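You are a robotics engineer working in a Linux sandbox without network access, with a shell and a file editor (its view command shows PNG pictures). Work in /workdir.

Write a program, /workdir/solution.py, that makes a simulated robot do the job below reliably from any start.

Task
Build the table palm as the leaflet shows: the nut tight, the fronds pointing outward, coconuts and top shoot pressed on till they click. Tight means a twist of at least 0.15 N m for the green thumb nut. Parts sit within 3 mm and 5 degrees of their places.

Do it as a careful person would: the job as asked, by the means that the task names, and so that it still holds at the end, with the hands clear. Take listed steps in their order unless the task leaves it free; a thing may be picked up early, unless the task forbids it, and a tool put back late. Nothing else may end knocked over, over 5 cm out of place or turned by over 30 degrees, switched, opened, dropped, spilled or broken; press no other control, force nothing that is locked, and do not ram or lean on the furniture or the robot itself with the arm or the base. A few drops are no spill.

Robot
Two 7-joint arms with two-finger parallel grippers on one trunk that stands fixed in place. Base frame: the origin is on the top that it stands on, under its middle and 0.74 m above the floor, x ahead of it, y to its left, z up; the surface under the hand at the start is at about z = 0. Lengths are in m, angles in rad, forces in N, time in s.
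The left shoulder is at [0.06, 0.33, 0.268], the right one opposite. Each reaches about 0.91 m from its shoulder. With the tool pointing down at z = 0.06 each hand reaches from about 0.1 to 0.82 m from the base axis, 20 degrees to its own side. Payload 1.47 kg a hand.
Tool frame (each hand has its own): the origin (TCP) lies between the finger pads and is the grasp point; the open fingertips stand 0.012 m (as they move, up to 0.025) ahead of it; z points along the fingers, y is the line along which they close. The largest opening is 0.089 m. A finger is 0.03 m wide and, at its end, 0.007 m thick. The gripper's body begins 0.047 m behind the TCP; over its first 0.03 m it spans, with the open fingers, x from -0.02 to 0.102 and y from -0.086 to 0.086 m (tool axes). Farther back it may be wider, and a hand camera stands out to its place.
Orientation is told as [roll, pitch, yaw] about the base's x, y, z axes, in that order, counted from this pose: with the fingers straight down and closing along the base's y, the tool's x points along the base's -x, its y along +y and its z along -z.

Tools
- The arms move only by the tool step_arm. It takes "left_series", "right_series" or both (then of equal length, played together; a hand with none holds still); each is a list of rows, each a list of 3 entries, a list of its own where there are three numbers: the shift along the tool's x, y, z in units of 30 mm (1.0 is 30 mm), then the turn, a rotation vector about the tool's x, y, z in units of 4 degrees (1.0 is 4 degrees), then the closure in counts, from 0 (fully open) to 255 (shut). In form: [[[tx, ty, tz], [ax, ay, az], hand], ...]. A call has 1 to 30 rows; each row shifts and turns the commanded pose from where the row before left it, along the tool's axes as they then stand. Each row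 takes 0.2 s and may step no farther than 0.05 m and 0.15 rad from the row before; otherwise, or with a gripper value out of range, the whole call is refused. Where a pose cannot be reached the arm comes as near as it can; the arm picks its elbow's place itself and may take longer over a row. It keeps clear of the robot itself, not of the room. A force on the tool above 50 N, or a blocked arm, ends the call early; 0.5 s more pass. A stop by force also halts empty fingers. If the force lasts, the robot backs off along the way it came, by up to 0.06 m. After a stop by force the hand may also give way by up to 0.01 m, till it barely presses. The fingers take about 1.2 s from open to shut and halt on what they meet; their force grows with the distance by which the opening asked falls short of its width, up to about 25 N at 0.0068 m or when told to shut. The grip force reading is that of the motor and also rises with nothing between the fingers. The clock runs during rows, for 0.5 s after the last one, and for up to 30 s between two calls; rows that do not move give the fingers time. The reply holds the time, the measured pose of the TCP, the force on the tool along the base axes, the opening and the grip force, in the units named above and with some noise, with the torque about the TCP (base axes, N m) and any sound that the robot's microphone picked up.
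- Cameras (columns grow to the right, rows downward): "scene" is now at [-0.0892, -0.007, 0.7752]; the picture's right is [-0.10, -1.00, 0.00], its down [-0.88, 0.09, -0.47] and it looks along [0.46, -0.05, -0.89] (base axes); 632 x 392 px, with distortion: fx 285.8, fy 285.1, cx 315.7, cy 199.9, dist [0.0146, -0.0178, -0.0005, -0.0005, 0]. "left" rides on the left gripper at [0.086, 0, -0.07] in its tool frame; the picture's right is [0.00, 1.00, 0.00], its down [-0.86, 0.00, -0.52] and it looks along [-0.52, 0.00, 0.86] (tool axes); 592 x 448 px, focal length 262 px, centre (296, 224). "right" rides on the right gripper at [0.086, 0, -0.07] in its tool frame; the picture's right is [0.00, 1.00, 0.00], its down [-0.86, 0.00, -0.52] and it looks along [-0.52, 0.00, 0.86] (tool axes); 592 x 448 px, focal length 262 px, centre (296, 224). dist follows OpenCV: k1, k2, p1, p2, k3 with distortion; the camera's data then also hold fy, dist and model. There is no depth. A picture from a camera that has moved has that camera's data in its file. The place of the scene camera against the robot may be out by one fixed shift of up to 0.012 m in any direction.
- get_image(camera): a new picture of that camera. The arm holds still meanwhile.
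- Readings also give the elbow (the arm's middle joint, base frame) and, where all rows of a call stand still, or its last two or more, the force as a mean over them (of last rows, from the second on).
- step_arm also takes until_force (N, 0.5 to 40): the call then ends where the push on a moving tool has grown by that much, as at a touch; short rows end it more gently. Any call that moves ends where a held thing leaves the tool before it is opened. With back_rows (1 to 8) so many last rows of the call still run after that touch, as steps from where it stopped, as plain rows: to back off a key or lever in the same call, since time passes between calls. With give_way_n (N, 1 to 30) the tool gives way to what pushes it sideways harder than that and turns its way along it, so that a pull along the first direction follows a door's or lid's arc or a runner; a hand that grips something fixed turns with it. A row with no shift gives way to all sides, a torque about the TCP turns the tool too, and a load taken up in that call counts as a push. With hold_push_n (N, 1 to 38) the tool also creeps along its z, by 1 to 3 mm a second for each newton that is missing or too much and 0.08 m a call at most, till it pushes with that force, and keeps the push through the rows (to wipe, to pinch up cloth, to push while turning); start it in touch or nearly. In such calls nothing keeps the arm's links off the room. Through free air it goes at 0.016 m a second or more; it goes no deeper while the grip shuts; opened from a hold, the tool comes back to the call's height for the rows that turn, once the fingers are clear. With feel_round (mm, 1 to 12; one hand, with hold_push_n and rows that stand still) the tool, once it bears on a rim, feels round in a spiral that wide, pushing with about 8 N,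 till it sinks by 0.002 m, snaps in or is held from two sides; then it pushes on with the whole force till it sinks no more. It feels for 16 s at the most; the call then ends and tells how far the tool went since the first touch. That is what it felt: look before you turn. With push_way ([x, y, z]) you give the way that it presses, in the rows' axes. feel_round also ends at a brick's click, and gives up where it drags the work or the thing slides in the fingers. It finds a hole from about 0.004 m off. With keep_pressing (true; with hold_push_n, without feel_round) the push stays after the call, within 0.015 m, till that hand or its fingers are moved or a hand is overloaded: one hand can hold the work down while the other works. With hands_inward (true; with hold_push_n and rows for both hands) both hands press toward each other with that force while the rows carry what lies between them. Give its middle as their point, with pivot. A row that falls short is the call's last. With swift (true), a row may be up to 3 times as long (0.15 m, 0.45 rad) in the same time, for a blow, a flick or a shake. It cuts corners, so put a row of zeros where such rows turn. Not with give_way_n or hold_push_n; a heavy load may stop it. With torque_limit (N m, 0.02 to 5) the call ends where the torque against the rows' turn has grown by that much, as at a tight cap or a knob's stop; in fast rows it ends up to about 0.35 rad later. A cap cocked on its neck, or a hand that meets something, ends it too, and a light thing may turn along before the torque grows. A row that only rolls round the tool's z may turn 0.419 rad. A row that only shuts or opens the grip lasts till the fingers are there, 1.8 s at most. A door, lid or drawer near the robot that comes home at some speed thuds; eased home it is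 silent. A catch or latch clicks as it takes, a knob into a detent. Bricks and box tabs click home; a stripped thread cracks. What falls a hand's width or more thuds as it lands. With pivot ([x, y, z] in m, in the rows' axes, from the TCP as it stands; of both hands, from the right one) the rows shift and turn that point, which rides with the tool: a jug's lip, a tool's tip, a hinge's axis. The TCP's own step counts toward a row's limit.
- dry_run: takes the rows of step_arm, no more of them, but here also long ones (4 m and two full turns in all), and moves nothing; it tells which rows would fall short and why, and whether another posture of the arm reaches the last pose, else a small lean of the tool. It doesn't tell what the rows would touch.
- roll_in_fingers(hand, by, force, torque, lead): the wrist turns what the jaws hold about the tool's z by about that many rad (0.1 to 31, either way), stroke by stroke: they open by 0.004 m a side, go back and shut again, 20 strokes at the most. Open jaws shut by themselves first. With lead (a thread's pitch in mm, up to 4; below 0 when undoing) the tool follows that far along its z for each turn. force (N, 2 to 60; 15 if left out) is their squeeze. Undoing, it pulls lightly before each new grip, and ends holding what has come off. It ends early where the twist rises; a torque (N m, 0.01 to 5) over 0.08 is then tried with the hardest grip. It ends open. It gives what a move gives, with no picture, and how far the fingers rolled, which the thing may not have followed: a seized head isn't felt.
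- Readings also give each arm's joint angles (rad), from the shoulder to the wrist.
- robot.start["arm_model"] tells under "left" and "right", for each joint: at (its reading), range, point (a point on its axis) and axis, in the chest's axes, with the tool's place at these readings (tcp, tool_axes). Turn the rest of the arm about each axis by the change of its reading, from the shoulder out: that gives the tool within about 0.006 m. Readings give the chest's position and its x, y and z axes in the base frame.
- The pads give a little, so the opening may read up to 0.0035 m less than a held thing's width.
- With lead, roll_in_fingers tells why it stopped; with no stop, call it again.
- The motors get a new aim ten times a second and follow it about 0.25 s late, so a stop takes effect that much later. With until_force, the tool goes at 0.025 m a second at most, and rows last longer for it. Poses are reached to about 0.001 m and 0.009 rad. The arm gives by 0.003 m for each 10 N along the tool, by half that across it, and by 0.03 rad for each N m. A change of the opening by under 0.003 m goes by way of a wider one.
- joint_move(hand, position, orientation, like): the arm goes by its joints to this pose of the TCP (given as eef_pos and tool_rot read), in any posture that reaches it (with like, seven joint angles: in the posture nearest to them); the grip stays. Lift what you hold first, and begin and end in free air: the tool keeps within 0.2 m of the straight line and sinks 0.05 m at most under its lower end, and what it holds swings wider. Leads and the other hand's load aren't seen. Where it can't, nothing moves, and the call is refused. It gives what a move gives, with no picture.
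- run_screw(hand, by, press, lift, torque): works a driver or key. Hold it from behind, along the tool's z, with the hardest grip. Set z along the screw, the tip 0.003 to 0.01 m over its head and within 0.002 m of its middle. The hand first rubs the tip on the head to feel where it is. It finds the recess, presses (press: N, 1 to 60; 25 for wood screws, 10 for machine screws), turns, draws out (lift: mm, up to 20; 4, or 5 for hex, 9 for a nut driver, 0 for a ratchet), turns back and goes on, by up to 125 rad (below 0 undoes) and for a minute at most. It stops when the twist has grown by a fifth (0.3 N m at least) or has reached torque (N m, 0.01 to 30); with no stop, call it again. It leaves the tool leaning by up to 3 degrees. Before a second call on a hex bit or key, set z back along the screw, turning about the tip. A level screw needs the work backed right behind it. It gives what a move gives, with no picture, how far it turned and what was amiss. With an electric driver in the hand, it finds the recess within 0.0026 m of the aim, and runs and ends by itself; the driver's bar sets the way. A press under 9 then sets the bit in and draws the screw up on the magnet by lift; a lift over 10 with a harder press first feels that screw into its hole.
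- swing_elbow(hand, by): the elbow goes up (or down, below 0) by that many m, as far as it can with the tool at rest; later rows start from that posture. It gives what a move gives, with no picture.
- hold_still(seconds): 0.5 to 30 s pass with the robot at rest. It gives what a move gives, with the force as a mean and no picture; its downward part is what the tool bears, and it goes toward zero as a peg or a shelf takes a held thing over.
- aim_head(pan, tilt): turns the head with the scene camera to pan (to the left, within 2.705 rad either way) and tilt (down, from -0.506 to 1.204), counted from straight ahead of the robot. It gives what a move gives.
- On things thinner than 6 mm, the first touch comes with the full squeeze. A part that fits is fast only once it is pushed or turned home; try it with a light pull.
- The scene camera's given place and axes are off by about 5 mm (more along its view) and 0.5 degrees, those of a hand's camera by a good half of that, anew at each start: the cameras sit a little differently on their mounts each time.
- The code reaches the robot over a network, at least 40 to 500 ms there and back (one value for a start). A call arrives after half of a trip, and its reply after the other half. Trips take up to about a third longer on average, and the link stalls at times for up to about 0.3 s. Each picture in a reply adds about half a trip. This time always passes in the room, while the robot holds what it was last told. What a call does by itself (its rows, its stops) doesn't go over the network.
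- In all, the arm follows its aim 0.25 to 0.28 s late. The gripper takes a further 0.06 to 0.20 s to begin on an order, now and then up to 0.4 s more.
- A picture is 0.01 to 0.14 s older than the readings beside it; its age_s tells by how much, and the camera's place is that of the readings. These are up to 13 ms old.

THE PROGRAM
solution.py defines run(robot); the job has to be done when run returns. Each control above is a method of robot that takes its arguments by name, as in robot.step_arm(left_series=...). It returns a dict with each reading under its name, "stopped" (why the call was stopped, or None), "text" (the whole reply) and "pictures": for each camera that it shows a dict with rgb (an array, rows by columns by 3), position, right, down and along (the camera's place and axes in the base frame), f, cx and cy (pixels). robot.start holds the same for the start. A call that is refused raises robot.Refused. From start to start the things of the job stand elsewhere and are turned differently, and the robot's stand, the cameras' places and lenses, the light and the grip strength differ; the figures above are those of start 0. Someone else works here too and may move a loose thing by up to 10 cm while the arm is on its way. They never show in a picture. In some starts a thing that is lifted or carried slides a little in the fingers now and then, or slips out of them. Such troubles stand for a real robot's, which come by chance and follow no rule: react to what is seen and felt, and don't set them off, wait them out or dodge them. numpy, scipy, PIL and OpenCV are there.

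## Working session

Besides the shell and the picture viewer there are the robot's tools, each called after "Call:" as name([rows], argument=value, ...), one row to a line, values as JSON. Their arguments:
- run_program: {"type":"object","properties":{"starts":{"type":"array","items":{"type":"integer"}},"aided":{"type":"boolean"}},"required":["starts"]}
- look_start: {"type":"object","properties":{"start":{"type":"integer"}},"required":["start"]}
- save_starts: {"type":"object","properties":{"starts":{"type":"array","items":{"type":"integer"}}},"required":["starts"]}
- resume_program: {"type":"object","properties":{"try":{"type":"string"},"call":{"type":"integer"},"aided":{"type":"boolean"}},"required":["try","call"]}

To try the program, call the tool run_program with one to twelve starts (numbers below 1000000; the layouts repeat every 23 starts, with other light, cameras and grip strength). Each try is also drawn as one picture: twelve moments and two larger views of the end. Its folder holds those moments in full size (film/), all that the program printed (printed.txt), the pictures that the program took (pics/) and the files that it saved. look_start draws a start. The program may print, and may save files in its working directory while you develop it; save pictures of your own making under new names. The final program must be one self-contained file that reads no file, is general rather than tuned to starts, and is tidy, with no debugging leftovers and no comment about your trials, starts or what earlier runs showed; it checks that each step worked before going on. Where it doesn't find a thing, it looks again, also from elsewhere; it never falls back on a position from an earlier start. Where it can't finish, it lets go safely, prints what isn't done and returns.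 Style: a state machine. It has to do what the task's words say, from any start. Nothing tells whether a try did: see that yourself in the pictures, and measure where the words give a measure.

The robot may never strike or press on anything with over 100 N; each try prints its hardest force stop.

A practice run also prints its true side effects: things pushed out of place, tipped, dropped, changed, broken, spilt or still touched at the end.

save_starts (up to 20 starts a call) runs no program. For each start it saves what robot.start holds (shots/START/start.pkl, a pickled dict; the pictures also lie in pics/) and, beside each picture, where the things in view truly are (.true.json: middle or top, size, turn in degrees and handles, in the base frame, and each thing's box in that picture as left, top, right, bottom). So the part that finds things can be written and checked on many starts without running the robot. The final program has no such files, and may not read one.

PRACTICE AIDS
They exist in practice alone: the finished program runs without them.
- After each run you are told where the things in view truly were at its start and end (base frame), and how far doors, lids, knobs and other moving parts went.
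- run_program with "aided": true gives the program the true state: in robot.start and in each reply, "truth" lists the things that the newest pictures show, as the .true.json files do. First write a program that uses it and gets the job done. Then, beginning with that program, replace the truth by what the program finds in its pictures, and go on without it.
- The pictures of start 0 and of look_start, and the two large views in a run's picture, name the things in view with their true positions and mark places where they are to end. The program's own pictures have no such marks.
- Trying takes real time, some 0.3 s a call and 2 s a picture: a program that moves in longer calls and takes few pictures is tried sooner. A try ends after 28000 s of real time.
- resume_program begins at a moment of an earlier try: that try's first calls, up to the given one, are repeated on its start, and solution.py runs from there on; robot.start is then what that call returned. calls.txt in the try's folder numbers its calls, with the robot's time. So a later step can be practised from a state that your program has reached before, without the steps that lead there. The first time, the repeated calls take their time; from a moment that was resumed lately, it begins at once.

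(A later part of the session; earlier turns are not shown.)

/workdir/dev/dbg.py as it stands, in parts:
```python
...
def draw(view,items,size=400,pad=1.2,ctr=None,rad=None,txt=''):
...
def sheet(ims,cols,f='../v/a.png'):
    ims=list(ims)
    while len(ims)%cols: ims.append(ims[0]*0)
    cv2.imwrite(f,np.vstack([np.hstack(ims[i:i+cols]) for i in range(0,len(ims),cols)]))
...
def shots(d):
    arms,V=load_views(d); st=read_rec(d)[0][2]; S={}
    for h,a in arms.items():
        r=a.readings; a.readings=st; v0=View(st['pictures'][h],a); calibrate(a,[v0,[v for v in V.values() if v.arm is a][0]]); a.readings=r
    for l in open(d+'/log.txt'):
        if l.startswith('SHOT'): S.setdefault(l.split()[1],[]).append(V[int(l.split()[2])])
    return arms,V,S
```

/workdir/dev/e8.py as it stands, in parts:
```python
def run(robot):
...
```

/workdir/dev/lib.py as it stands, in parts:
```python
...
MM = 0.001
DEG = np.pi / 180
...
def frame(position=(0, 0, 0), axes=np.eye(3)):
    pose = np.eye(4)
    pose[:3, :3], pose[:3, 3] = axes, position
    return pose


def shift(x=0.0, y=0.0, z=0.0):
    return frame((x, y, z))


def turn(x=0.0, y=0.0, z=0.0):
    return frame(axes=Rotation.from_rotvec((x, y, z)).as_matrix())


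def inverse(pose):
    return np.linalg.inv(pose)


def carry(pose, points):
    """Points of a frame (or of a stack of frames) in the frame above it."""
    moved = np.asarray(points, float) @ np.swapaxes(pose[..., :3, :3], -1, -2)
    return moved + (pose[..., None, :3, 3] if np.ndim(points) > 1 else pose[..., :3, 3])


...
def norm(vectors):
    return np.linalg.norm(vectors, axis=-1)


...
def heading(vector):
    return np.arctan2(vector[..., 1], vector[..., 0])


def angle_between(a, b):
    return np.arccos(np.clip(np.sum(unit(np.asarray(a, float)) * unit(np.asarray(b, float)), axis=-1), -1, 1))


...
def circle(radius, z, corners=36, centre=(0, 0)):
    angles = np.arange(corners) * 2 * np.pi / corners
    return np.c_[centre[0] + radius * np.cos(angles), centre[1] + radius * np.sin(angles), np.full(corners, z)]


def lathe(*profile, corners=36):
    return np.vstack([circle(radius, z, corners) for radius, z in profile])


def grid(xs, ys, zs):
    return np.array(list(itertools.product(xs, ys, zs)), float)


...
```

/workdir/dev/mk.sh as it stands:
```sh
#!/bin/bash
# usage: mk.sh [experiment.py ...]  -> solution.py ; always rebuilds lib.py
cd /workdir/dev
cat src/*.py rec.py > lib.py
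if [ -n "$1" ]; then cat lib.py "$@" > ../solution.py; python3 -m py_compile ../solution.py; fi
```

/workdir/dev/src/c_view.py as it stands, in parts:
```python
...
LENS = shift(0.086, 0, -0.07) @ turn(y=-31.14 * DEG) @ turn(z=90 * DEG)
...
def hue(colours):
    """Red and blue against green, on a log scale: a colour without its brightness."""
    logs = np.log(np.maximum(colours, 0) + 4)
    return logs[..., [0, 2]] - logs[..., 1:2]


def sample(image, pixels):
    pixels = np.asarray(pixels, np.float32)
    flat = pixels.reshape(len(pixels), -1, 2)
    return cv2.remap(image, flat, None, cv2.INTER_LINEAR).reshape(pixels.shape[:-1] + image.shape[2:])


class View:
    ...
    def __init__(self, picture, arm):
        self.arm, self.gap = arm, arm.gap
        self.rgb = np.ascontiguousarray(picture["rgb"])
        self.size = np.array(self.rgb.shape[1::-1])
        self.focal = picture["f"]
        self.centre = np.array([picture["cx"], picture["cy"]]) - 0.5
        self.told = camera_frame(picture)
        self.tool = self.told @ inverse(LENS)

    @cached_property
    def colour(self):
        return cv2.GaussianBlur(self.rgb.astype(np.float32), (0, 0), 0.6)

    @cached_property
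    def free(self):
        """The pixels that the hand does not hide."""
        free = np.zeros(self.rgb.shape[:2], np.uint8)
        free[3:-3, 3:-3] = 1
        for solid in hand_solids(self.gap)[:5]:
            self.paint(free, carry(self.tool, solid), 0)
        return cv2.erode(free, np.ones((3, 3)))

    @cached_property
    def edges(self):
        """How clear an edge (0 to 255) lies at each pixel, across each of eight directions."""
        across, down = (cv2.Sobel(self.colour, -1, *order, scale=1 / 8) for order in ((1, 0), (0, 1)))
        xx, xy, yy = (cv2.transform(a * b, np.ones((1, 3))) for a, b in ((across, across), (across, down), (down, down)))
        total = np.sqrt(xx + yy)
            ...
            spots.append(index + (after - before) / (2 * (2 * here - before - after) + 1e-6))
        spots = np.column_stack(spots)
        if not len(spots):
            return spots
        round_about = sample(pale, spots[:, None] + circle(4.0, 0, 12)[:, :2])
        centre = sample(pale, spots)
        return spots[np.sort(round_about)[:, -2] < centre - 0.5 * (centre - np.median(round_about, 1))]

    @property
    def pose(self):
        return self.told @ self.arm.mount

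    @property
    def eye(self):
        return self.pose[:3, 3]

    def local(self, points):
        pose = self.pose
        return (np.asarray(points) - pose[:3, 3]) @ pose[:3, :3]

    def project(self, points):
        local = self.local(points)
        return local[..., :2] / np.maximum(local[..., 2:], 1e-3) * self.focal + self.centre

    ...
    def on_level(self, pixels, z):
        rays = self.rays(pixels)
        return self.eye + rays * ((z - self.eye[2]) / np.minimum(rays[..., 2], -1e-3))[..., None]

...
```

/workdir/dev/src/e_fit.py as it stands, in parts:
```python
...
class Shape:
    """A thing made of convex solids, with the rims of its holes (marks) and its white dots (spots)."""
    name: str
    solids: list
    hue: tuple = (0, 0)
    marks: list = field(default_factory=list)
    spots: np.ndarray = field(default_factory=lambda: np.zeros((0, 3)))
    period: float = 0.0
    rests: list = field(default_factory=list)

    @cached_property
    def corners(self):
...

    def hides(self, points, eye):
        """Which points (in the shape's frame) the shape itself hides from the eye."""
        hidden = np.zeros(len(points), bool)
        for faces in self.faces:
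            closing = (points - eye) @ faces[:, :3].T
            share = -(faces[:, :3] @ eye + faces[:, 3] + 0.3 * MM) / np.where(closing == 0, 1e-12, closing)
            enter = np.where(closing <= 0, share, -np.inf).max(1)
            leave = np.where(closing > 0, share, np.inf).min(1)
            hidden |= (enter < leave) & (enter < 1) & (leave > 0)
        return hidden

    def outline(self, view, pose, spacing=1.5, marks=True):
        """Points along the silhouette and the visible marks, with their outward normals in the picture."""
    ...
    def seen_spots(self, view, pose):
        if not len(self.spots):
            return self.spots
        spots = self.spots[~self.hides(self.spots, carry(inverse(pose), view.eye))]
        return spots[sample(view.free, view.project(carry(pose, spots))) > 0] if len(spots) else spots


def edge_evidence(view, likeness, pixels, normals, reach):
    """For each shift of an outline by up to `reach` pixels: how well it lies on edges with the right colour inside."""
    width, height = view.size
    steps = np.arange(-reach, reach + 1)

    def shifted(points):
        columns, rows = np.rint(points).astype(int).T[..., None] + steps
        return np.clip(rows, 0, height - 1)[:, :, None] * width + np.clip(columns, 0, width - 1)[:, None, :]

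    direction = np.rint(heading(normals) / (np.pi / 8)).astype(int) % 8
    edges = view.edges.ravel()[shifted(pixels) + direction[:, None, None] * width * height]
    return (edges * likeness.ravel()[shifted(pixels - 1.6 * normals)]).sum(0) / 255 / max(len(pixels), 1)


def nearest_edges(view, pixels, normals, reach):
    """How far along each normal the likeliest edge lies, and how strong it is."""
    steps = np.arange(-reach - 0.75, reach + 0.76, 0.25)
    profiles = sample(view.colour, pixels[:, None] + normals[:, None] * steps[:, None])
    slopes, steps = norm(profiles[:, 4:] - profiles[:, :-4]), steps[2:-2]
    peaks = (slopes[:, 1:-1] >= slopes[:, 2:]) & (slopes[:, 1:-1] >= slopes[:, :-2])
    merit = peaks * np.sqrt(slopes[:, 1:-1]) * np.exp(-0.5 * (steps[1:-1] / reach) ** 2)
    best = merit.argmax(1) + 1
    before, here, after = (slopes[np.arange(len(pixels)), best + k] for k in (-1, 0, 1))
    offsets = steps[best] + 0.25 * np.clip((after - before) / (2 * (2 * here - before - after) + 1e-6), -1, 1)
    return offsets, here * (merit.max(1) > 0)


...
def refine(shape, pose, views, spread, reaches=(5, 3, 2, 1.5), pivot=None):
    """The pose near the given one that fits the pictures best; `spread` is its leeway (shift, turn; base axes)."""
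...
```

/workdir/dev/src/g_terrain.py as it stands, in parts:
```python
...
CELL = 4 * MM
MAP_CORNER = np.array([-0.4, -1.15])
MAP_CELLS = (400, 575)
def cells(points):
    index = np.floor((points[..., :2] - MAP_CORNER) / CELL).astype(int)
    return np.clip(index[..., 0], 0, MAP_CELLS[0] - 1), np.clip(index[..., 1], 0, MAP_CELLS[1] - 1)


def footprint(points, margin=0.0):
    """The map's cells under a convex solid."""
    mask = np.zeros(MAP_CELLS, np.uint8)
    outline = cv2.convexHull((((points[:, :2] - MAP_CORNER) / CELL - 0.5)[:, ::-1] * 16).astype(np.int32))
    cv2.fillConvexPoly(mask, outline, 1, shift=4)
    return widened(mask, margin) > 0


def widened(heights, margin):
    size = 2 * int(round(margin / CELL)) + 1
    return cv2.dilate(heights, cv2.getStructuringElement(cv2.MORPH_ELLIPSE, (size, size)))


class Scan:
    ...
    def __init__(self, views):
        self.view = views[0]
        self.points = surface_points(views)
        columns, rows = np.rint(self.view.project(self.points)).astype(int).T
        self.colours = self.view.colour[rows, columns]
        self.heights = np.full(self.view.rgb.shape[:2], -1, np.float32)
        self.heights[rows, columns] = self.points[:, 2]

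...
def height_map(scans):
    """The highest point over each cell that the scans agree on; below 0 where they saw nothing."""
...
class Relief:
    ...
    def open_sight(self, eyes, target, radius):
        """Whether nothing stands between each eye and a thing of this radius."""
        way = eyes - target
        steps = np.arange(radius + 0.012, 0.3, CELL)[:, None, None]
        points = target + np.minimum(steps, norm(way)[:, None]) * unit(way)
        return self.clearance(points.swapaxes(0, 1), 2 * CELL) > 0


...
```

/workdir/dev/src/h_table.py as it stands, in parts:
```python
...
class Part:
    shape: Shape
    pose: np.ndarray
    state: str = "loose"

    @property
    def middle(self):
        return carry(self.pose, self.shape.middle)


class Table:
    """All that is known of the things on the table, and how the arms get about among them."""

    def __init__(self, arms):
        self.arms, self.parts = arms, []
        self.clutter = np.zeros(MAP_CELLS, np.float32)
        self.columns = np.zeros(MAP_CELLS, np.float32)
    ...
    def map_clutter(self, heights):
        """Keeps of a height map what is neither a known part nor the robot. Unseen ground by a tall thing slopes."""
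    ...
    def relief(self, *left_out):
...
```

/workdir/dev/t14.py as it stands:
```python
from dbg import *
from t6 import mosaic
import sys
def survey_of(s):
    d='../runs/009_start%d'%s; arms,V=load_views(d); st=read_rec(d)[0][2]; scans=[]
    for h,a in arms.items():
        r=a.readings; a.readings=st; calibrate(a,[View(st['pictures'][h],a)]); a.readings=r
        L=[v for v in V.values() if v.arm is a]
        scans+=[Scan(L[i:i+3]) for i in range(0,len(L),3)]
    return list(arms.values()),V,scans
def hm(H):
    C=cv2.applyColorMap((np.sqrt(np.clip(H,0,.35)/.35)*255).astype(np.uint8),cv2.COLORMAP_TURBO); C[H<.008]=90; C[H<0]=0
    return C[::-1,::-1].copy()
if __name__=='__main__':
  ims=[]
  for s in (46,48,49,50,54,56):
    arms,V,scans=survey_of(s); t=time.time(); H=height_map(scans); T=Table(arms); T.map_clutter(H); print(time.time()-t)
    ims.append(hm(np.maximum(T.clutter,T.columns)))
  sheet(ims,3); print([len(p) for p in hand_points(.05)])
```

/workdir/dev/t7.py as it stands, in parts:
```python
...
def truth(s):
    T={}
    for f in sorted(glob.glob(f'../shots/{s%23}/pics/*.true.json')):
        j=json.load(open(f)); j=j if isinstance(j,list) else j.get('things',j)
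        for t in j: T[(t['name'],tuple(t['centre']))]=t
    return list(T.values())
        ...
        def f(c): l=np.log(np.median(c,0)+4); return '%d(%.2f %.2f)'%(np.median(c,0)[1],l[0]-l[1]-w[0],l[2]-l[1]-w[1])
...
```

```bash
cd /workdir/dev; cat > src/f_parts.py <<'E'

# ---------------------------------------------------------------- the parts (sizes in mm, z up as built in)

UPRIGHT, UPSIDE_DOWN, ON_SIDE = (0, 0, -1), (0, 0, 1), (1, 0, 0)
SOCKETS, SLOTS = circle(26 * MM, 8 * MM, 3), circle(30.8 * MM, 14 * MM, 6)


def turned(*profile, corners=24):
    return lathe(*profile, corners=corners) * MM


def hole(radius, z, centre=(0, 0)):
    return circle(radius * MM, z * MM, 16, centre)


def sixfold(points):
    return [carry(turn(z=k * 60 * DEG), np.array(points) * MM) for k in range(6)]


def ring_shape(name, half_width, dot_radius, colour):
    corner = half_width / np.cos(15 * DEG)
    body = carry(turn(z=15 * DEG), turned((corner, 0.4), (corner, 15.6), corners=12))
    dots = carry(turn(z=15 * DEG), circle(dot_radius, 15.9, 12) * MM)
    return Shape(name, [body], colour, [hole(4.5, 15.6)], dots, 30 * DEG, [UPRIGHT, UPSIDE_DOWN, ON_SIDE])


def frond_shape():
    tab, block = grid((-5.7, 5.7), (-1.7, 1.7), (0, 12.2)), grid((-7.9, 7.9), (-2.8, 2.8), (12.2, 33.2))
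    stalk = np.vstack([grid((x,), (-1.5, 1.5), (z - 1.5, z + 1.5)) for x, z in ((7.9, 32.4), (18, 39.2))])
    cuts = [np.array([(x, 0, z + 1.3), (x, width, z - droop), (x, -width, z - droop)]) for x, z, width, droop in (
        (18, 39.4, 1.5, 1), (34, 44.8, 12.3, 2.8), (53, 46.5, 15.7, 4.6), (72, 41.5, 12.8, 3.7), (89, 31.5, 5.1, 2.1),
        (101.5, 21.3, 1, 0))]
    solids = [tab, block, stalk] + [np.vstack(pair) for pair in zip(cuts, cuts[1:])]
    beads = np.array([(33.8, 0, 48.1), (53.2, 0, 49.5), (72.6, 0, 44.4), (89.6, 0, 34.6)])
    rests = [(0.2, 0, -0.98), (0.02, 0, -1), (-0.39, 0, 0.92), (0.1, 0.91, -0.39), (0.1, -0.91, -0.39)]
    return Shape("frond", [solid * MM for solid in solids], (-0.75, -0.56), [], beads * MM, 360 * DEG, rests)


RINGS = [ring_shape("large ring", 25.1, 21.5, (0.34, -0.24)),
         ring_shape("medium ring", 21.1, 17.5, (0.47, -0.58)),
         ring_shape("small ring", 17.4, 13.5, (0.2, -0.67))]
BASE = Shape("base", [turned((62.3, 0), (62.3, 12), corners=36), turned((60, 12), (25, 23)),
                      turned((4, 23), (4, 186), (3.2, 187), corners=12)], (0.08, -0.22), rests=[UPRIGHT])
COLLAR = Shape("collar", [turned((34.8, 0), (34.8, 8), corners=36), turned((10.8, 8), (10.8, 30))], (0.28, -0.2),
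               [hole(4.5, 30)] + [hole(4.0, 8, socket[:2]) for socket in SOCKETS],
               period=120 * DEG, rests=[UPRIGHT, UPSIDE_DOWN, (0.675, 0, 0.737)])
CROWN = Shape("crown", [turned((42.4, 0), (42.4, 14), corners=36), turned((14, 14), (14, 26))], (-0.75, -0.56),
              [hole(4.5, 26)] + sixfold(grid((23.4, 38.2), (-3.5, 3.5), (14,))[[0, 1, 3, 2]]),
              period=60 * DEG, rests=[UPRIGHT, UPSIDE_DOWN, (0.39, 0, 0.92)])
NUT = Shape("nut", [turned((8.6, 0), (8.6, 6.5)), turned((12.6, 6.5), (12.6, 19), (11.6, 20))], (-0.68, -0.51),
            [hole(4.4, 20)], rests=[UPRIGHT, UPSIDE_DOWN, ON_SIDE])
COCONUT = Shape("coconut", [turned((2.9, 0), (2.9, 6.5), corners=12),
                            turned((4.5, 6.5), (10, 10.9), (10.2, 20.5), (6.3, 25), (1, 28.2))], (0.3, -0.33),
                rests=[UPRIGHT, (0.84, 0, -0.54), ON_SIDE, (0.75, 0, 0.66)])
SHOOT = Shape("top shoot", [turned((3.5, 0), (3.5, 6.5), corners=12), turned((6.8, 6.5), (6.8, 22), (3, 25))]
              + sixfold([(0, 0, 22), (4.9, 0, 30), (7.7, 0, 30), (6.4, 2.4, 30), (6.4, -2.4, 30), (10.8, 0, 44.6)]),
              (-0.4, -0.98), period=60 * DEG, rests=[UPRIGHT, (0.86, 0.5, -0.07)])
FROND = frond_shape()
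KIT = {BASE: 1, RINGS[0]: 2, RINGS[1]: 2, RINGS[2]: 2, COLLAR: 1, COCONUT: 3, CROWN: 1, NUT: 1, FROND: 6, SHOOT: 1}
E
python3 - <<'E'
import re
s=open('src/e_fit.py').read()
s=s.replace('''    """A thing made of convex solids, with the rims of its holes (marks) and its white dots (spots)."""''','''    """A thing made of convex solids, with the rims of its holes (marks) and its white dots (spots).

    It looks the same after a turn of `period` about its z (0: after any); `rests` are the sides it can lie on."""''')
s=s.replace('''    def hides(self, points, eye):''','''    def resting(self, down):
        """The pose in which it lies on the table with `down` downward and its middle over the origin."""
        pose = frame(axes=Rotation.align_vectors([(0, 0, -1)], [down])[0].as_matrix())
        return shift(*-carry(pose, self.middle)[:2], -carry(pose, self.corners)[:, 2].min()) @ pose

    @cached_property
    def lies(self):
        """All the ways to lie on the table that look different, a few degrees apart."""
        poses = []
        for down in self.rests:
            period = self.period if abs(down[2]) == 1 and not any(down[:2]) else 360 * DEG
            step = min(0.0032 / self.radius + 3 * DEG, 20 * DEG)
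            yaws = np.linspace(0, period, int(period / step) + 1, endpoint=False)
            poses += [turn(z=yaw) @ self.resting(down) for yaw in yaws]
        return poses

    def likeness(self, hues):
        """How much each of these hues is like the thing's own, from 0 to 1."""
        own = np.array(self.hue, np.float32)
        strength = norm(own)
        along, across = hues @ own / strength, hues @ np.float32([own[1], -own[0]]) / strength
        askew = across / (0.07 + 0.22 * np.maximum(along, 0.5 * strength))
        return np.exp(-0.5 * askew ** 2) * np.interp(along / strength, [0.25, 0.55, 1.7, 2.6], [0, 1, 1, 0])

    def hides(self, points, eye):''')
a=s.index('def edge_evidence'); b=s.index('def nearest_edges')
s=s[:a]+'''def shifted(view, pixels, reach):
    """Flat indices of these pixels under every shift of up to `reach`."""
    width, height = view.size
    columns, rows = np.rint(pixels).astype(int).T[..., None] + np.arange(-reach, reach + 1)
    return np.clip(rows, 0, height - 1)[:, :, None] * width + np.clip(columns, 0, width - 1)[:, None, :]


def edge_evidence(view, likeness, pixels, normals, reach):
    """For each shift of an outline by up to `reach` pixels: how well it lies on edges with the right colour inside."""
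    direction = np.rint(heading(normals) / (np.pi / 8)).astype(int) % 8
    edges = view.edges.ravel()[shifted(view, pixels, reach) + direction[:, None, None] * view.size.prod()]
    if likeness is not None:
        edges = edges * likeness.ravel()[shifted(view, pixels - 1.6 * normals, reach)]
    return edges.sum(0) / 255 / max(len(pixels), 1)


def evidence(shape, pose, view, reach, count=90):
    """How well the picture bears a pose out (0 to about 1), for each shift by up to `reach` pixels."""
    size = shape.radius * view.focal / max(view.local(carry(pose, shape.middle))[2], 0.03)
    points, normals, outer = shape.outline(view, pose, max(1.5, 6 * size / count))
    pixels = view.project(carry(pose, points))
    if not (outer & view.shows(pixels)).sum() > 0.25 * outer.sum():
        return np.zeros((2 * reach + 1,) * 2)
    outer, inner = outer & view.shows(pixels), ~outer & view.shows(pixels)
    total = edge_evidence(view, view.likeness(shape), pixels[outer], normals[outer], reach)
    if inner.sum() > 3:
        total *= 0.85 + 0.4 * edge_evidence(view, None, pixels[inner], normals[inner], reach)
    spots = shape.seen_spots(view, pose)
    if len(spots):
        brightness = view.sparkle.ravel()[shifted(view, view.project(carry(pose, spots)), reach)]
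        total *= 0.9 + 0.4 * np.clip(brightness / 5, 0, 1).mean(0)
    return total


'''+s[b:]
open('src/e_fit.py','w').write(s)
s=open('src/c_view.py').read()
s=s.replace('''    @cached_property
    def white_spots(self):
        """Pixel positions of small bright dots."""
        pale = self.rgb.min(2).astype(np.float32)
        peak = cv2.GaussianBlur(pale, (0, 0), 1.2) - cv2.GaussianBlur(pale, (0, 0), 2.4)
''','''    @cached_property
    def sparkle(self):
        """How much whiter each pixel is than those round it."""
        pale = self.rgb.min(2).astype(np.float32)
        return cv2.GaussianBlur(pale, (0, 0), 1.2) - cv2.GaussianBlur(pale, (0, 0), 2.4)

    @cached_property
    def white_spots(self):
        """Pixel positions of small bright dots."""
        pale, peak = self.rgb.min(2).astype(np.float32), self.sparkle
''')
s=s.replace('''    @property
    def pose(self):
        return self.told''','''    def likeness(self, shape):
        if self.liked[0] is not shape:
            self.liked = shape, shape.likeness(hue(self.colour)).astype(np.float16)
        return self.liked[1]

    def shows(self, pixels):
        return sample(self.free, pixels) > 0 if len(pixels) else np.zeros(0, bool)

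    @property
    def pose(self):
        return self.told''')
s=s.replace('''        self.tool = self.told @ inverse(LENS)
''','''        self.tool = self.told @ inverse(LENS)
        self.liked = None, None
''')
open('src/c_view.py','w').write(s)
s=open('src/e_fit.py').read()
s=s.replace("return spots[sample(view.free, view.project(carry(pose, spots))) > 0] if len(spots) else spots","return spots[view.shows(view.project(carry(pose, spots)))]")
open('src/e_fit.py','w').write(s)
E
cat > src/i_find.py <<'E'

# ---------------------------------------------------------------- finding the parts

LYING = np.array([0.004, 0.004, 0.0012, 0.012, 0.012, 0.15])
PROPPED = np.array([0.005, 0.005, 0.004, 0.2, 0.2, 0.15])


def leeway(shape):
    return PROPPED if shape is FROND else LYING


def merit(shape, pose, views):
    """How well the better of these pictures bear a pose out; the others may have something in the way."""
    scores = sorted((evidence(shape, pose, view, 1).max() for view in views), reverse=True)
    return np.mean(scores[:max(2, (2 * len(scores) + 2) // 3)])


def search(shape, place, views, radius, keep=3):
    """The best pose within `radius` of a place on the table, and its merit. The first picture guides the search."""
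    view, guesses = views[0], []
    reach = int(np.clip(radius * view.focal / norm(view.eye - (*place[:2], 0)), 3, 40))
    for lie in shape.lies:
        pose = shift(*place[:2]) @ lie
        scores = evidence(shape, pose, view, reach, 60)
        offset = np.array(np.unravel_index(scores.argmax(), scores.shape)[::-1]) - reach
        middle = carry(pose, shape.middle)
        guesses.append((scores.max(), shift(*view.on_level(view.project(middle) + offset, middle[2]) - middle) @ pose))
    guesses.sort(key=lambda guess: -guess[0])
    poses = [refine(shape, pose, views, leeway(shape), (3, 2, 1.5))
             for score, pose in guesses[:keep] if score > max(0.2, 0.75 * guesses[0][0])]
    return max([(merit(shape, pose, views), pose) for pose in poses], key=lambda fit: fit[0], default=(0.0, None))


def likely_places(shape, scans):
    """Places where the scans saw something low of the shape's colour, the clearest first."""
    seen = np.zeros(MAP_CELLS, np.float32)
    for scan in scans:
        low = (scan.points[:, 2] > 0.005) & (scan.points[:, 2] < 0.06)
        own = np.zeros(MAP_CELLS, np.float32)
        np.maximum.at(own, cells(scan.points[low]), shape.likeness(hue(scan.colours[low])))
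        seen += own
    width = np.clip(0.5 * shape.radius, 0.006, 0.018 if shape is not BASE else 0.04) / CELL
    seen = cv2.GaussianBlur(np.sqrt(seen), (0, 0), width)
    peaks = np.argwhere((seen == widened(seen, 2 * width * CELL)) & (seen > 0.22))
    return [MAP_CORNER + (peak + 0.5) * CELL for peak in sorted(peaks, key=lambda peak: -seen[tuple(peak)])]


def clearest_views(views, place, radius, relief, count=5):
    """The pictures that show all of a place, near and with nothing in the way."""
    target = np.r_[place[:2], 0.015]
    views = [view for view in views if view.local(target)[2] > 0.05
             and view.shows(view.project(circle(radius, 0.015, 8, place))).all()]
    if not views:
        return []
    eyes = np.array([view.eye for view in views])
    costs = norm(eyes - target) + 0.1 * angle_between(eyes - target, (0, 0, 1))
    costs += 1.0 * ~relief.open_sight(eyes, target + (0, 0, 0.02), radius)
    chosen = []
    while len(chosen) < count and costs.min() < 1.0:
        best = costs.argmin()
        chosen.append(views[best])
        costs += 0.1 * (norm(eyes - eyes[best]) < 0.1)
        costs[best] = np.inf
    return chosen


def overlap(one, other):
    """Whether two parts would take up the same room."""
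    masks = [np.any([footprint(carry(part.pose, solid)) for solid in part.shape.solids], 0) for part in (one, other)]
    return (masks[0] & masks[1]).sum() > 0.4 * min(mask.sum() for mask in masks)


def find_parts(scans, wanted, known, relief, least=0.4):
    """Parts in these scans that are not among the known ones; `wanted` tells how many of each shape."""
    views, fits = [view for scan in scans for view in scan.views], []
    for shape in wanted:
        for place in likely_places(shape, scans)[:30]:
            taken = known + [part for score, part in fits if score > 0.7 and part.shape.radius >= shape.radius]
            if any(footprint(carry(part.pose, part.shape.corners), CELL)[cells(place)] for part in taken):
                continue
            clearest = clearest_views(views, place, min(shape.radius, 0.065), relief)
            if len(clearest) > 1:
                score, pose = search(shape, place, clearest, 0.012 + 0.4 * shape.radius)
                if score > least:
                    fits.append((score, Part(shape, pose, score=score)))
    found = []
    for _, part in sorted(fits, key=lambda fit: -fit[0]):
        lacking = wanted[part.shape] - sum(other.shape is part.shape for other in found)
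        if lacking > 0 and not any(overlap(part, other) for other in known + found):
            found.append(part)
    find_parts.fits = fits
    return found
E
python3 - <<'E'
s=open('/workdir/dev/src/g_terrain.py').read()
s=s.replace("        self.view = views[0]\n","        self.views, self.view = views, views[0]\n")
open('/workdir/dev/src/g_terrain.py','w').write(s)
s=open('/workdir/dev/src/h_table.py').read()
s=s.replace('''    state: str = "loose"
''','''    state: str = "loose"
    score: float = 0.0
''')
open('/workdir/dev/src/h_table.py','w').write(s)
E
./mk.sh; cat > t21.py <<'E'
from t14 import *
from t7 import truth
NM={'large trunk ring':'large ring','medium trunk ring':'medium ring','small trunk ring':'small ring','coconut collar':'collar','palm crown':'crown','palm frond':'frond','small coconut':'coconut','green thumb nut':'nut','top shoot':'top shoot'}
for s in map(int,sys.argv[1:]):
    arms,V,scans=survey_of(s); T=Table(arms); t=time.time(); T.map_clutter(height_map(scans))
    F=find_parts(scans,KIT,[],T.relief()); TR=truth(s); out=[]
    for p in sorted(F,key=lambda p:p.shape.name):
        c=[t for t in TR if NM[t['name']]==p.shape.name]; d=[norm(p.middle-t['centre']) for t in c]
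        k=int(np.argmin(d)) if d else None
        out.append('%s %.2f t%d %s'%(p.shape.name[:7],p.score,angle_between(p.pose[:3,2],(0,0,1))/DEG,('e%.1f'%(d[k]*1000) if d and d[k]<.02 else '?%s'%(p.middle*1000).round())))
    print(s,len(F),'%.0fs'%(time.time()-t),' | '.join(out))
    print('    rejected',[(p.shape.name,round(float(sc),2)) for sc,p in sorted(find_parts.fits,key=lambda f:-f[0]) if p not in F and not any(q.shape is p.shape and norm(q.middle-p.middle)<.02 for q in F)][:6])
E
(python3 t21.py 46 48 49 50 & python3 t21.py 54 56 60 68; wait)
```

```text
46 18 24s base 0.62 t0 ?[318. -31.  93.] | coconut 0.75 t0 ?[ 400. -379.   15.] | coconut 0.69 t0 e1.5 | coconut 0.55 t90 ?[ 246. -551.   10.] | collar 0.70 t0 e2.7 | crown 0.99 t0 e2.7 | frond 0.86 t12 e2.1 | frond 0.81 t12 e1.9 | frond 0.79 t2 e2.2 | frond 0.73 t12 e3.7 | large r 1.04 t0 e3.1 | large r 0.96 t0 e2.5 | medium  1.25 t0 e2.7 | medium  1.14 t0 e1.6 | nut 0.92 t0 ?[ 237. -140.   10.] | small r 1.27 t0 e3.2 | small r 1.22 t0 e2.6 | top sho 0.47 t0 ?[ 378. -260.   23.]
    rejected [('large ring', 0.64), ('medium ring', 0.56), ('coconut', 0.52), ('large ring', 0.5), ('nut', 0.5), ('coconut', 0.48)]
48 18 23s base 0.61 t0 ?[487. 247.  95.] | coconut 0.78 t0 e1.6 | coconut 0.74 t0 e2.2 | coconut 0.66 t57 ?[ 63. -72.  10.] | collar 1.01 t0 e0.9 | crown 0.64 t0 e1.8 | frond 0.91 t11 e3.7 | frond 0.71 t0 e5.1 | frond 0.71 t11 e2.8 | frond 0.64 t11 e1.9 | large r 0.91 t0 e1.3 | large r 0.89 t0 e2.1 | medium  1.16 t0 e0.3 | medium  0.54 t89 ?[475.  31.  21.] | nut 0.91 t0 ?[392. 143.  10.] | small r 1.35 t0 e2.1 | small r 1.25 t0 e0.6 | top sho 0.46 t0 ?[440. 119.  23.]
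    rejected [('large ring', 0.71), ('coconut', 0.65), ('large ring', 0.62), ('large ring', 0.6), ('nut', 0.59), ('nut', 0.57)]
49 18 29s coconut 0.81 t0 e2.5 | coconut 0.78 t0 e2.3 | coconut 0.56 t131 ?[225. -52.  12.] | collar 0.96 t0 e2.4 | crown 0.80 t0 e3.0 | frond 0.94 t11 e1.8 | frond 0.93 t11 e2.2 | frond 0.84 t11 e1.3 | frond 0.79 t11 e1.2 | frond 0.66 t11 e1.9 | large r 1.11 t0 e2.7 | large r 1.08 t0 e1.7 | medium  1.24 t0 ?[426. 478.   9.] | medium  1.15 t0 e2.4 | nut 0.89 t0 ?[228. 596.  11.] | small r 1.24 t0 e2.0 | small r 1.19 t0 e3.4 | top sho 0.43 t0 ?[521. 130.  23.]
    rejected [('medium ring', 0.66), ('medium ring', 0.64), ('small ring', 0.6), ('small ring', 0.59), ('small ring', 0.58), ('small ring', 0.57)]
50 20 27s base 0.59 t0 ?[490. 248.  92.] | coconut 0.77 t0 e3.0 | coconut 0.61 t0 e2.1 | coconut 0.58 t131 ?[ 336. -163.   13.] | collar 1.01 t0 e2.1 | crown 0.84 t0 e1.6 | frond 0.92 t12 e4.6 | frond 0.88 t11 e4.5 | frond 0.82 t12 e4.1 | frond 0.79 t1 e4.9 | frond 0.78 t2 e5.8 | frond 0.69 t10 e5.5 | large r 1.06 t0 e1.2 | large r 1.01 t0 e2.6 | medium  1.17 t0 e2.1 | medium  1.12 t0 e3.2 | nut 0.94 t0 ?[377. 301.   9.] | small r 1.34 t0 e3.2 | small r 1.30 t0 e2.4 | top sho 0.47 t0 ?[269. -39.  23.]
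    rejected [('large ring', 0.67), ('medium ring', 0.64), ('medium ring', 0.63), ('medium ring', 0.6), ('large ring', 0.57), ('nut', 0.55)]
54 20 25s base 0.73 t0 ?[271. -79.  93.] | coconut 0.77 t0 e0.9 | coconut 0.74 t0 e1.1 | coconut 0.63 t131 ?[ 201. -604.   12.] | collar 1.01 t0 e2.3 | crown 0.80 t0 ?[  97. -444.   12.] | frond 0.86 t11 e2.8 | frond 0.77 t2 e1.4 | frond 0.75 t3 e4.3 | frond 0.67 t1 e3.7 | frond 0.66 t11 e2.1 | frond 0.64 t11 e3.2 | large r 0.85 t0 e1.6 | large r 0.73 t0 e2.0 | medium  1.08 t0 e1.6 | medium  0.99 t0 e1.8 | nut 0.94 t0 ?[ 387. -118.    9.] | small r 1.23 t0 e1.8 | small r 1.19 t0 e1.4 | top sho 0.46 t0 ?[ 329. -318.   22.]
    rejected [('medium ring', 0.67), ('medium ring', 0.66), ('large ring', 0.63), ('coconut', 0.62), ('medium ring', 0.54), ('nut', 0.52)]
56 20 26s base 0.56 t0 ?[488. 247.  94.] | coconut 0.68 t0 e5.8 | coconut 0.68 t0 e1.4 | coconut 0.64 t131 ?[201. 353.  13.] | collar 0.93 t0 e3.0 | crown 0.92 t0 e1.4 | frond 0.92 t11 e2.3 | frond 0.85 t12 e2.4 | frond 0.85 t12 e4.5 | frond 0.84 t11 e2.2 | frond 0.83 t11 e2.1 | frond 0.67 t11 e2.4 | large r 0.96 t0 e1.4 | large r 0.81 t0 e1.2 | medium  1.10 t0 e3.9 | medium  1.03 t0 e0.9 | nut 0.76 t0 ?[497. 529.   9.] | small r 1.26 t0 e2.1 | small r 1.17 t0 e1.2 | top sho 0.47 t85 ?[338.  66.   8.]
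    rejected [('medium ring', 0.69), ('medium ring', 0.64), ('medium ring', 0.57), ('nut', 0.57), ('large ring', 0.56), ('coconut', 0.55)]
60 20 30s base 0.62 t0 ?[319. 170.  95.] | coconut 0.77 t0 e1.8 | coconut 0.77 t0 e1.0 | coconut 0.66 t0 e1.0 | collar 1.04 t0 e1.6 | crown 0.74 t0 e2.9 | frond 0.94 t11 ?[172. 498.  17.] | frond 0.89 t11 e1.2 | frond 0.87 t12 e0.8 | frond 0.82 t4 e2.5 | frond 0.71 t11 e2.6 | frond 0.59 t67 e3.4 | large r 0.96 t0 e2.0 | large r 0.95 t0 e1.6 | medium  1.20 t0 e2.2 | medium  0.90 t0 e1.2 | nut 0.96 t0 ?[422. 207.  10.] | small r 1.38 t0 e2.0 | small r 1.27 t0 e2.2 | top sho 0.47 t0 ?[ 576. -215.   22.]
    rejected [('coconut', 0.65), ('medium ring', 0.65), ('small ring', 0.59), ('large ring', 0.59), ('nut', 0.51), ('nut', 0.5)]
68 20 27s base 0.53 t0 ?[321. -32.  95.] | coconut 0.78 t0 ?[ 392. -127.   14.] | coconut 0.77 t0 e0.9 | coconut 0.76 t0 e0.8 | collar 1.01 t0 e1.4 | crown 0.85 t0 e1.3 | frond 0.89 t12 e2.3 | frond 0.79 t1 e4.2 | frond 0.77 t1 e5.7 | frond 0.75 t1 e4.9 | frond 0.69 t11 e3.2 | frond 0.48 t162 e8.6 | large r 0.81 t0 e0.5 | large r 0.70 t0 e2.4 | medium  1.16 t0 e1.2 | medium  1.07 t0 e0.4 | nut 0.98 t0 ?[445.  87.  10.] | small r 1.29 t0 e1.4 | small r 1.23 t0 e1.0 | top sho 0.44 t0 ?[ 221. -119.   23.]
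    rejected [('large ring', 0.63), ('coconut', 0.58), ('medium ring', 0.51), ('nut', 0.5), ('coconut', 0.5), ('coconut', 0.5)]
```

```bash
cd /workdir/dev; cat > t22.py <<'E'
from t14 import *
from t7 import truth
NM={'large trunk ring':'large ring','medium trunk ring':'medium ring','small trunk ring':'small ring','coconut collar':'collar','palm crown':'crown','palm frond':'frond','small coconut':'coconut','green thumb nut':'nut','top shoot':'top shoot'}
ims=[]
for s in map(int,sys.argv[2:]):
    arms,V,scans=survey_of(s); T=Table(arms); t=time.time(); T.map_clutter(height_map(scans)); R=T.relief(); views=list(V.values())
    F=find_parts(scans,KIT,[],R); TR=truth(s); print(s,len(F),'%.0fs'%(time.time()-t),[(k.name,n-sum(p.shape is k for p in F)) for k,n in KIT.items() if n>sum(p.shape is k for p in F)],' '.join('%s%.2f'%(p.shape.name[:2],p.score) for p in sorted(F,key=lambda p:p.score)[:7]))
    print('    rejected',[(p.shape.name,round(float(sc),2)) for sc,p in sorted(find_parts.fits,key=lambda f:-f[0]) if p not in F and not any(overlap(p,q) for q in F)][:4])
    for t in TR:
        c=np.array(t['centre'])
        if not any(p.shape.name==NM[t['name']] and norm(p.middle-c)<.012 for p in F):
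            sh=[k for k in KIT if k.name==NM[t['name']]][0]; cv=clearest_views(views,c,sh.radius,R); lp=likely_places(sh,scans)
            d=[norm(q-c[:2]) for q in lp]; sc=search(sh,c,cv,.02)[0] if cv else -1
            print('    miss',t['name'],c,t['tilt'],'views',len(cv),'cand',np.argmin(d),round(min(d)*1000),'score %.2f'%sc)
            v=(cv or [min(views,key=lambda v:norm(v.project(c)-v.centre))])[0]
            ims.append(draw(v,[],250,ctr=v.project(c),rad=50,txt='%d miss %s'%(s,t['name'])))
    for p in F:
        if p.shape in (COCONUT,RINGS[1]) and p.pose[2,2]<.9:
            v=clearest_views(views,p.middle,p.shape.radius,R)[0]; ims.append(draw(v,[(p.shape,p.pose)],250,rad=30,txt='%d %s %.2f'%(s,p.shape.name,p.score)))
if ims: sheet(ims,6,'../v/%s.png'%sys.argv[1])
E
(python3 t22.py a 46 48 49  & python3 t22.py b 50 54 56; wait); python3 -c "
import cv2,numpy as np
cv2.imwrite('../v/a.png',np.vstack([cv2.imread('../v/%s.png'%k) for k in 'ab']))"
```

```text
50 20 26s [] to0.47 co0.58 ba0.59 co0.61 fr0.69 co0.77 fr0.78
    rejected [('medium ring', 0.64), ('medium ring', 0.63), ('large ring', 0.57), ('small ring', 0.54)]
54 20 27s [] to0.46 co0.63 fr0.64 fr0.66 fr0.67 ba0.73 la0.73
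    rejected [('medium ring', 0.67), ('large ring', 0.63), ('coconut', 0.62), ('medium ring', 0.54)]
    miss small coconut [ 0.017 -0.171  0.014] 0 views 5 cand 14 9 score 0.63
56 20 24s [] to0.47 ba0.56 co0.64 fr0.67 co0.68 co0.68 nu0.76
    rejected [('medium ring', 0.69), ('medium ring', 0.64), ('medium ring', 0.57), ('large ring', 0.56)]
46 18 26s [('frond', 2)] to0.47 co0.55 ba0.62 co0.69 co0.70 fr0.73 co0.75
    rejected [('large ring', 0.64), ('medium ring', 0.56), ('coconut', 0.52), ('coconut', 0.48)]
    miss palm frond [0.112 0.132 0.022] 157 views 5 cand 6 20 score 0.35
    miss palm frond [0.309 0.207 0.029] 2 views 5 cand 2 45 score 0.77
    miss small coconut [ 0.226 -0.232  0.014] 0 views 5 cand 38 0 score 0.67
48 18 23s [('frond', 2)] to0.46 me0.54 ba0.61 fr0.64 cr0.64 co0.66 fr0.71
    rejected [('large ring', 0.71), ('coconut', 0.65), ('large ring', 0.54), ('medium ring', 0.52)]
    miss medium trunk ring [ 0.172 -0.069  0.008] 0 views 5 cand 3 2 score 1.26
    miss palm frond [0.678 0.408 0.029] 2 views 5 cand 3 46 score 0.76
    miss palm frond [0.896 0.324 0.016] 11 views 1 cand 7 2 score 0.69
49 18 27s [('base', 1), ('frond', 1)] to0.43 co0.56 fr0.66 co0.78 fr0.79 cr0.80 co0.81
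    rejected [('medium ring', 0.64), ('small ring', 0.6), ('small ring', 0.59), ('small ring', 0.58)]
    miss palm frond [0.358 0.619 0.009] 67 views 5 cand 1 59 score 0.83
    miss small coconut [0.202 0.539 0.014] 0 views 5 cand 42 1 score 0.79
```

View /workdir/v/a.png

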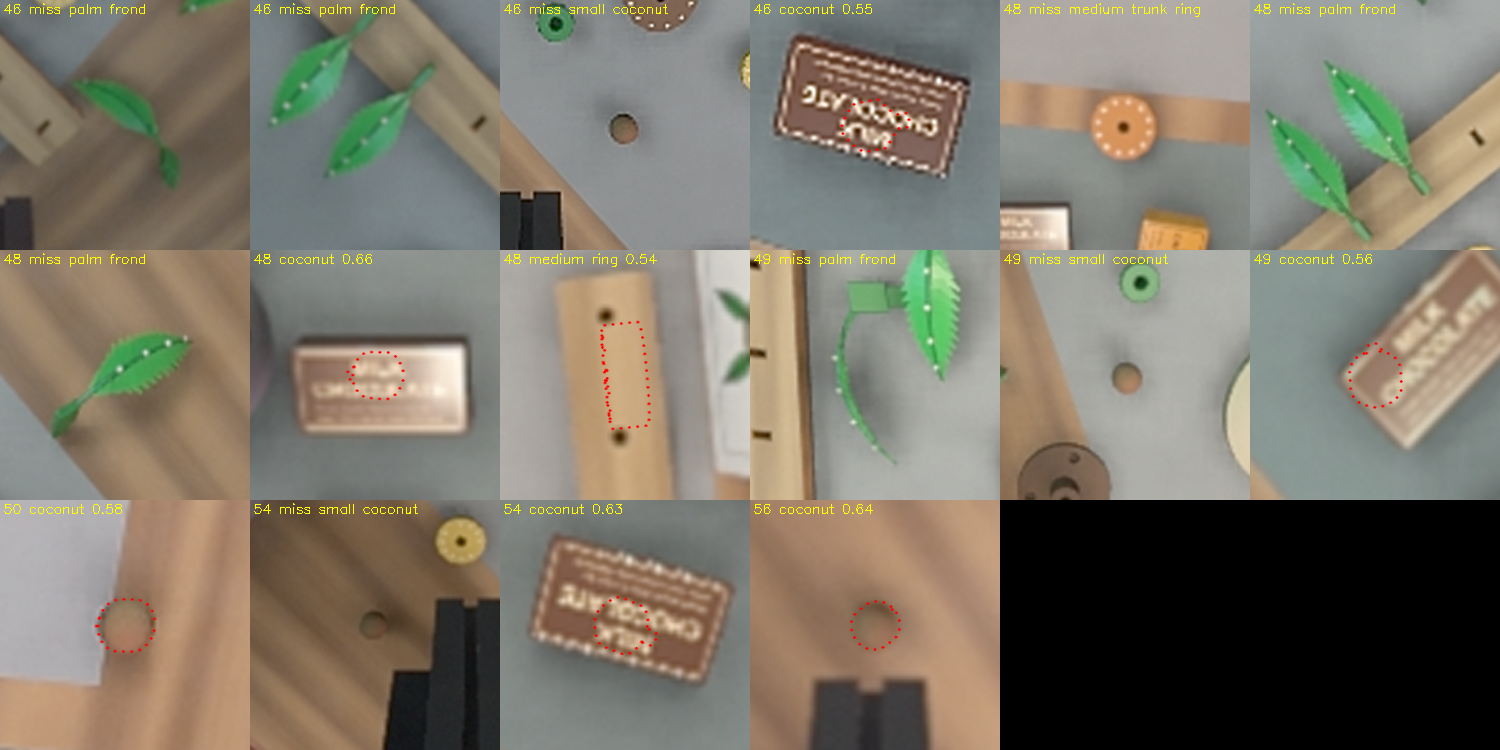

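```bash
cd /workdir/dev; python3 - <<'E'
s=open('src/i_find.py').read()
s=s.replace('''    scores = sorted((evidence(shape, pose, view, 1).max() for view in views), reverse=True)
''','''    maps = [evidence(shape, pose, view, 4) for view in views]
    scores = sorted((scores[3:6, 3:6].max() - 0.7 * np.quantile(scores, 0.3) for scores in maps), reverse=True)
''')
s=s.replace('''    width = np.clip(0.5 * shape.radius, 0.006, 0.018 if shape is not BASE else 0.04) / CELL
''','''    width = (0.009 if shape is FROND else max(0.4 * shape.radius, 0.006)) / CELL
''')
s=s.replace("(seen > 0.22)","(seen > 0.16)")
s=s.replace("likely_places(shape, scans)[:30]","likely_places(shape, scans)")
s=s.replace("if score > 0.7 and part.shape.radius >= shape.radius]","if score > (0.55 if part.shape is shape else 0.75)]")
s=s.replace("if any(footprint(carry(part.pose, part.shape.corners), CELL)[cells(place)] for part in taken):","if any(part.footprint[cells(place)] for part in taken):")
s=s.replace('''    masks = [np.any([footprint(carry(part.pose, solid)) for solid in part.shape.solids], 0) for part in (one, other)]
    return (masks[0] & masks[1]).sum() > 0.4 * min(mask.sum() for mask in masks)''','''    masks = one.footprint, other.footprint
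    return (masks[0] & masks[1]).sum() > 0.4 * min(mask.sum() for mask in masks)''')
s=s.replace("0.012 + 0.4 * shape.radius)","0.01 + 0.55 * shape.radius)").replace("least=0.4","least=0.25")
s=s.replace("if score > max(0.2, 0.75 * guesses[0][0])]","if score > max(0.25, 0.8 * guesses[0][0])]")
open('src/i_find.py','w').write(s)
s=open('src/h_table.py').read()
s=s.replace('''        return carry(self.pose, self.shape.middle)
''','''        return carry(self.pose, self.shape.middle)

    @property
    def footprint(self):
        mask = np.zeros(MAP_CELLS, np.uint8)
        for solid in self.shape.solids:
            mark_footprint(mask, carry(self.pose, solid))
        return mask > 0
''')
open('src/h_table.py','w').write(s)
s=open('src/g_terrain.py').read()
s=s.replace('''def footprint(points, margin=0.0):
    """The map's cells under a convex solid."""
    mask = np.zeros(MAP_CELLS, np.uint8)
    outline = cv2.convexHull((((points[:, :2] - MAP_CORNER) / CELL - 0.5)[:, ::-1] * 16).astype(np.int32))
    cv2.fillConvexPoly(mask, outline, 1, shift=4)
    return widened(mask, margin) > 0
''','''def mark_footprint(mask, points):
    outline = cv2.convexHull((((points[:, :2] - MAP_CORNER) / CELL - 0.5)[:, ::-1] * 16).astype(np.int32))
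    return cv2.fillConvexPoly(mask, outline, 1, shift=4)


def footprint(points, margin=0.0):
    """The map's cells under a convex solid."""
    return widened(mark_footprint(np.zeros(MAP_CELLS, np.uint8), points), margin) > 0
''')
open('src/g_terrain.py','w').write(s)
s=open('src/e_fit.py').read()
s=s.replace("np.interp(along / strength, [0.25, 0.55, 1.7, 2.6], [0, 1, 1, 0])","np.interp((along + 0.08) / strength, [0.35, 0.65, 2.0, 3.0], [0, 1, 1, 0])")
s=s.replace("shifted(view, pixels - 1.6 * normals, reach)","shifted(view, pixels - 1.2 * normals, reach)")
open('src/e_fit.py','w').write(s)
E
./mk.sh; (python3 t22.py a 46 48 49 60 & python3 t22.py b 50 54 56 68; wait); python3 -c "
import cv2,numpy as np
cv2.imwrite('../v/a.png',np.vstack([cv2.imread('../v/%s.png'%k) for k in 'ab']))"
```

```text
50 20 57s [] to0.35 co0.43 co0.43 ba0.46 fr0.52 cr0.57 fr0.60
    rejected [('medium ring', 0.46), ('medium ring', 0.46), ('medium ring', 0.46), ('medium ring', 0.42)]
54 20 65s [] to0.36 fr0.46 cr0.46 fr0.52 co0.53 la0.54 fr0.54
    rejected [('medium ring', 0.46), ('medium ring', 0.45), ('large ring', 0.42), ('medium ring', 0.39)]
56 20 76s [] to0.29 ba0.41 nu0.46 fr0.46 co0.50 co0.51 co0.55
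    rejected [('medium ring', 0.48), ('medium ring', 0.41), ('coconut', 0.41), ('medium ring', 0.37)]
68 19 78s [('frond', 1)] fr0.28 to0.35 ba0.43 fr0.52 la0.57 cr0.60 fr0.62
    rejected [('large ring', 0.46), ('large ring', 0.39), ('medium ring', 0.39), ('large ring', 0.37)]
    miss palm frond [0.24  0.238 0.029] 2 views 5 cand 5 6 score 0.58
    miss palm frond [0.442 0.291 0.022] 157 views 5 cand 6 28 score 0.31
46 19 56s [('frond', 1)] to0.36 ba0.48 co0.54 fr0.54 co0.55 co0.61 fr0.62
    rejected [('large ring', 0.39), ('medium ring', 0.39), ('coconut', 0.36), ('large ring', 0.34)]
    miss palm frond [0.112 0.132 0.022] 157 views 5 cand 8 23 score 0.23
48 19 66s [('frond', 1)] to0.35 cr0.39 fr0.43 ba0.44 co0.49 fr0.52 fr0.53
    rejected [('large ring', 0.43), ('coconut', 0.42), ('coconut', 0.41), ('medium ring', 0.37)]
    miss palm frond [0.896 0.324 0.016] 11 views 1 cand 7 2 score 0.50
49 19 107s [('base', 1)] to0.32 fr0.50 cr0.60 co0.61 fr0.62 fr0.65 co0.65
    rejected [('small ring', 0.48), ('small ring', 0.48), ('small ring', 0.47), ('large ring', 0.44)]
60 20 79s [] to0.37 fr0.43 co0.48 ba0.49 cr0.50 fr0.52 co0.61
    rejected [('large ring', 0.52), ('medium ring', 0.45), ('coconut', 0.4), ('medium ring', 0.4)]
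```

```bash
cd /workdir/dev; cat > t23.py <<'E'
from t14 import *
import cProfile,pstats
arms,V,scans=survey_of(49); T=Table(arms); T.map_clutter(height_map(scans)); R=T.relief(); views=list(V.values())
for k in KIT: print(k.name,len(likely_places(k,scans)),len(k.lies),end='; ')
print(likely_places(BASE,scans))
cProfile.run('F=find_parts(scans,KIT,[],R)','/tmp/p'); pstats.Stats('/tmp/p').sort_stats('cumtime').print_stats(16)
arms,V,S=shots('../runs/011_start0'); vs=S['fup']
sc,po=search(FROND,(.112,.132),vs,.03); print(sc,po, -po[2,:3])
ims=[draw(v,[(FROND,po)],380) for v in vs[:4]]
arms,V,scans=survey_of(49); vs=list(V.values())
cv=clearest_views(vs,np.array([.31,.42]),.03,R)
ims+=[draw(v,[],380,ctr=v.project(np.array([.31,.42,0])),rad=130) for v in cv[:4]]
sheet(ims,4)
E
python3 t23.py 2>&1 | cut -c1-170
```

```text
base 6 1; large ring 160 45; medium ring 183 39; small ring 215 36; collar 81 78; coconut 388 70; crown 10 69; nut 22 27; frond 16 295; top shoot 18 41; [array([0.47 , 0.
Tue Dec 22 06:38:58 2026    /tmp/p

         60071407 function calls (60071381 primitive calls) in 117.058 seconds

   Ordered by: cumulative time
   List reduced from 262 to 16 due to restriction <16>

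   ncalls  tottime  percall  cumtime  percall filename:lineno(function)
        1    0.000    0.000  117.058  117.058 {built-in method builtins.exec}
        1    0.000    0.000  117.058  117.058 <string>:1(<module>)
        1    0.058    0.058  117.058  117.058 /workdir/dev/lib.py:1121(find_parts)
     1055    0.933    0.001  113.891    0.108 /workdir/dev/lib.py:1066(search)
    69227    1.739    0.000   76.436    0.001 /workdir/dev/lib.py:635(evidence)
    83241   24.180    0.000   43.999    0.001 /workdir/dev/lib.py:626(edge_evidence)
     1978    0.116    0.000   32.723    0.017 /workdir/dev/lib.py:702(refine)
    97481    5.144    0.000   29.715    0.000 /workdir/dev/lib.py:587(outline)
     5934    0.689    0.000   16.796    0.003 /workdir/dev/lib.py:689(solve)
  1909456   15.956    0.000   15.956    0.000 {method 'reduce' of 'numpy.ufunc' objects}
   124614    0.578    0.000   15.502    0.000 /workdir/dev/lib.py:710(residuals)
    28254    0.803    0.000   15.130    0.001 /workdir/dev/lib.py:666(matches)
  1466517    7.801    0.000   14.143    0.000 /workdir/dev/lib.py:394(project)
   593334    1.634    0.000   13.050    0.000 /workdir/dev/lib.py:684(misfit)
   388916    0.181    0.000   12.516    0.000 {method 'sum' of 'numpy.ndarray' objects}


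Traceback (most recent call last):
  File "/workdir/dev/t23.py", line 8, in <module>
    sc,po=search(FROND,(.112,.132),vs,.03); print(sc,po, -po[2,:3])
                                                          ~~^^^^^^
TypeError: 'NoneType' object is not subscriptable
```

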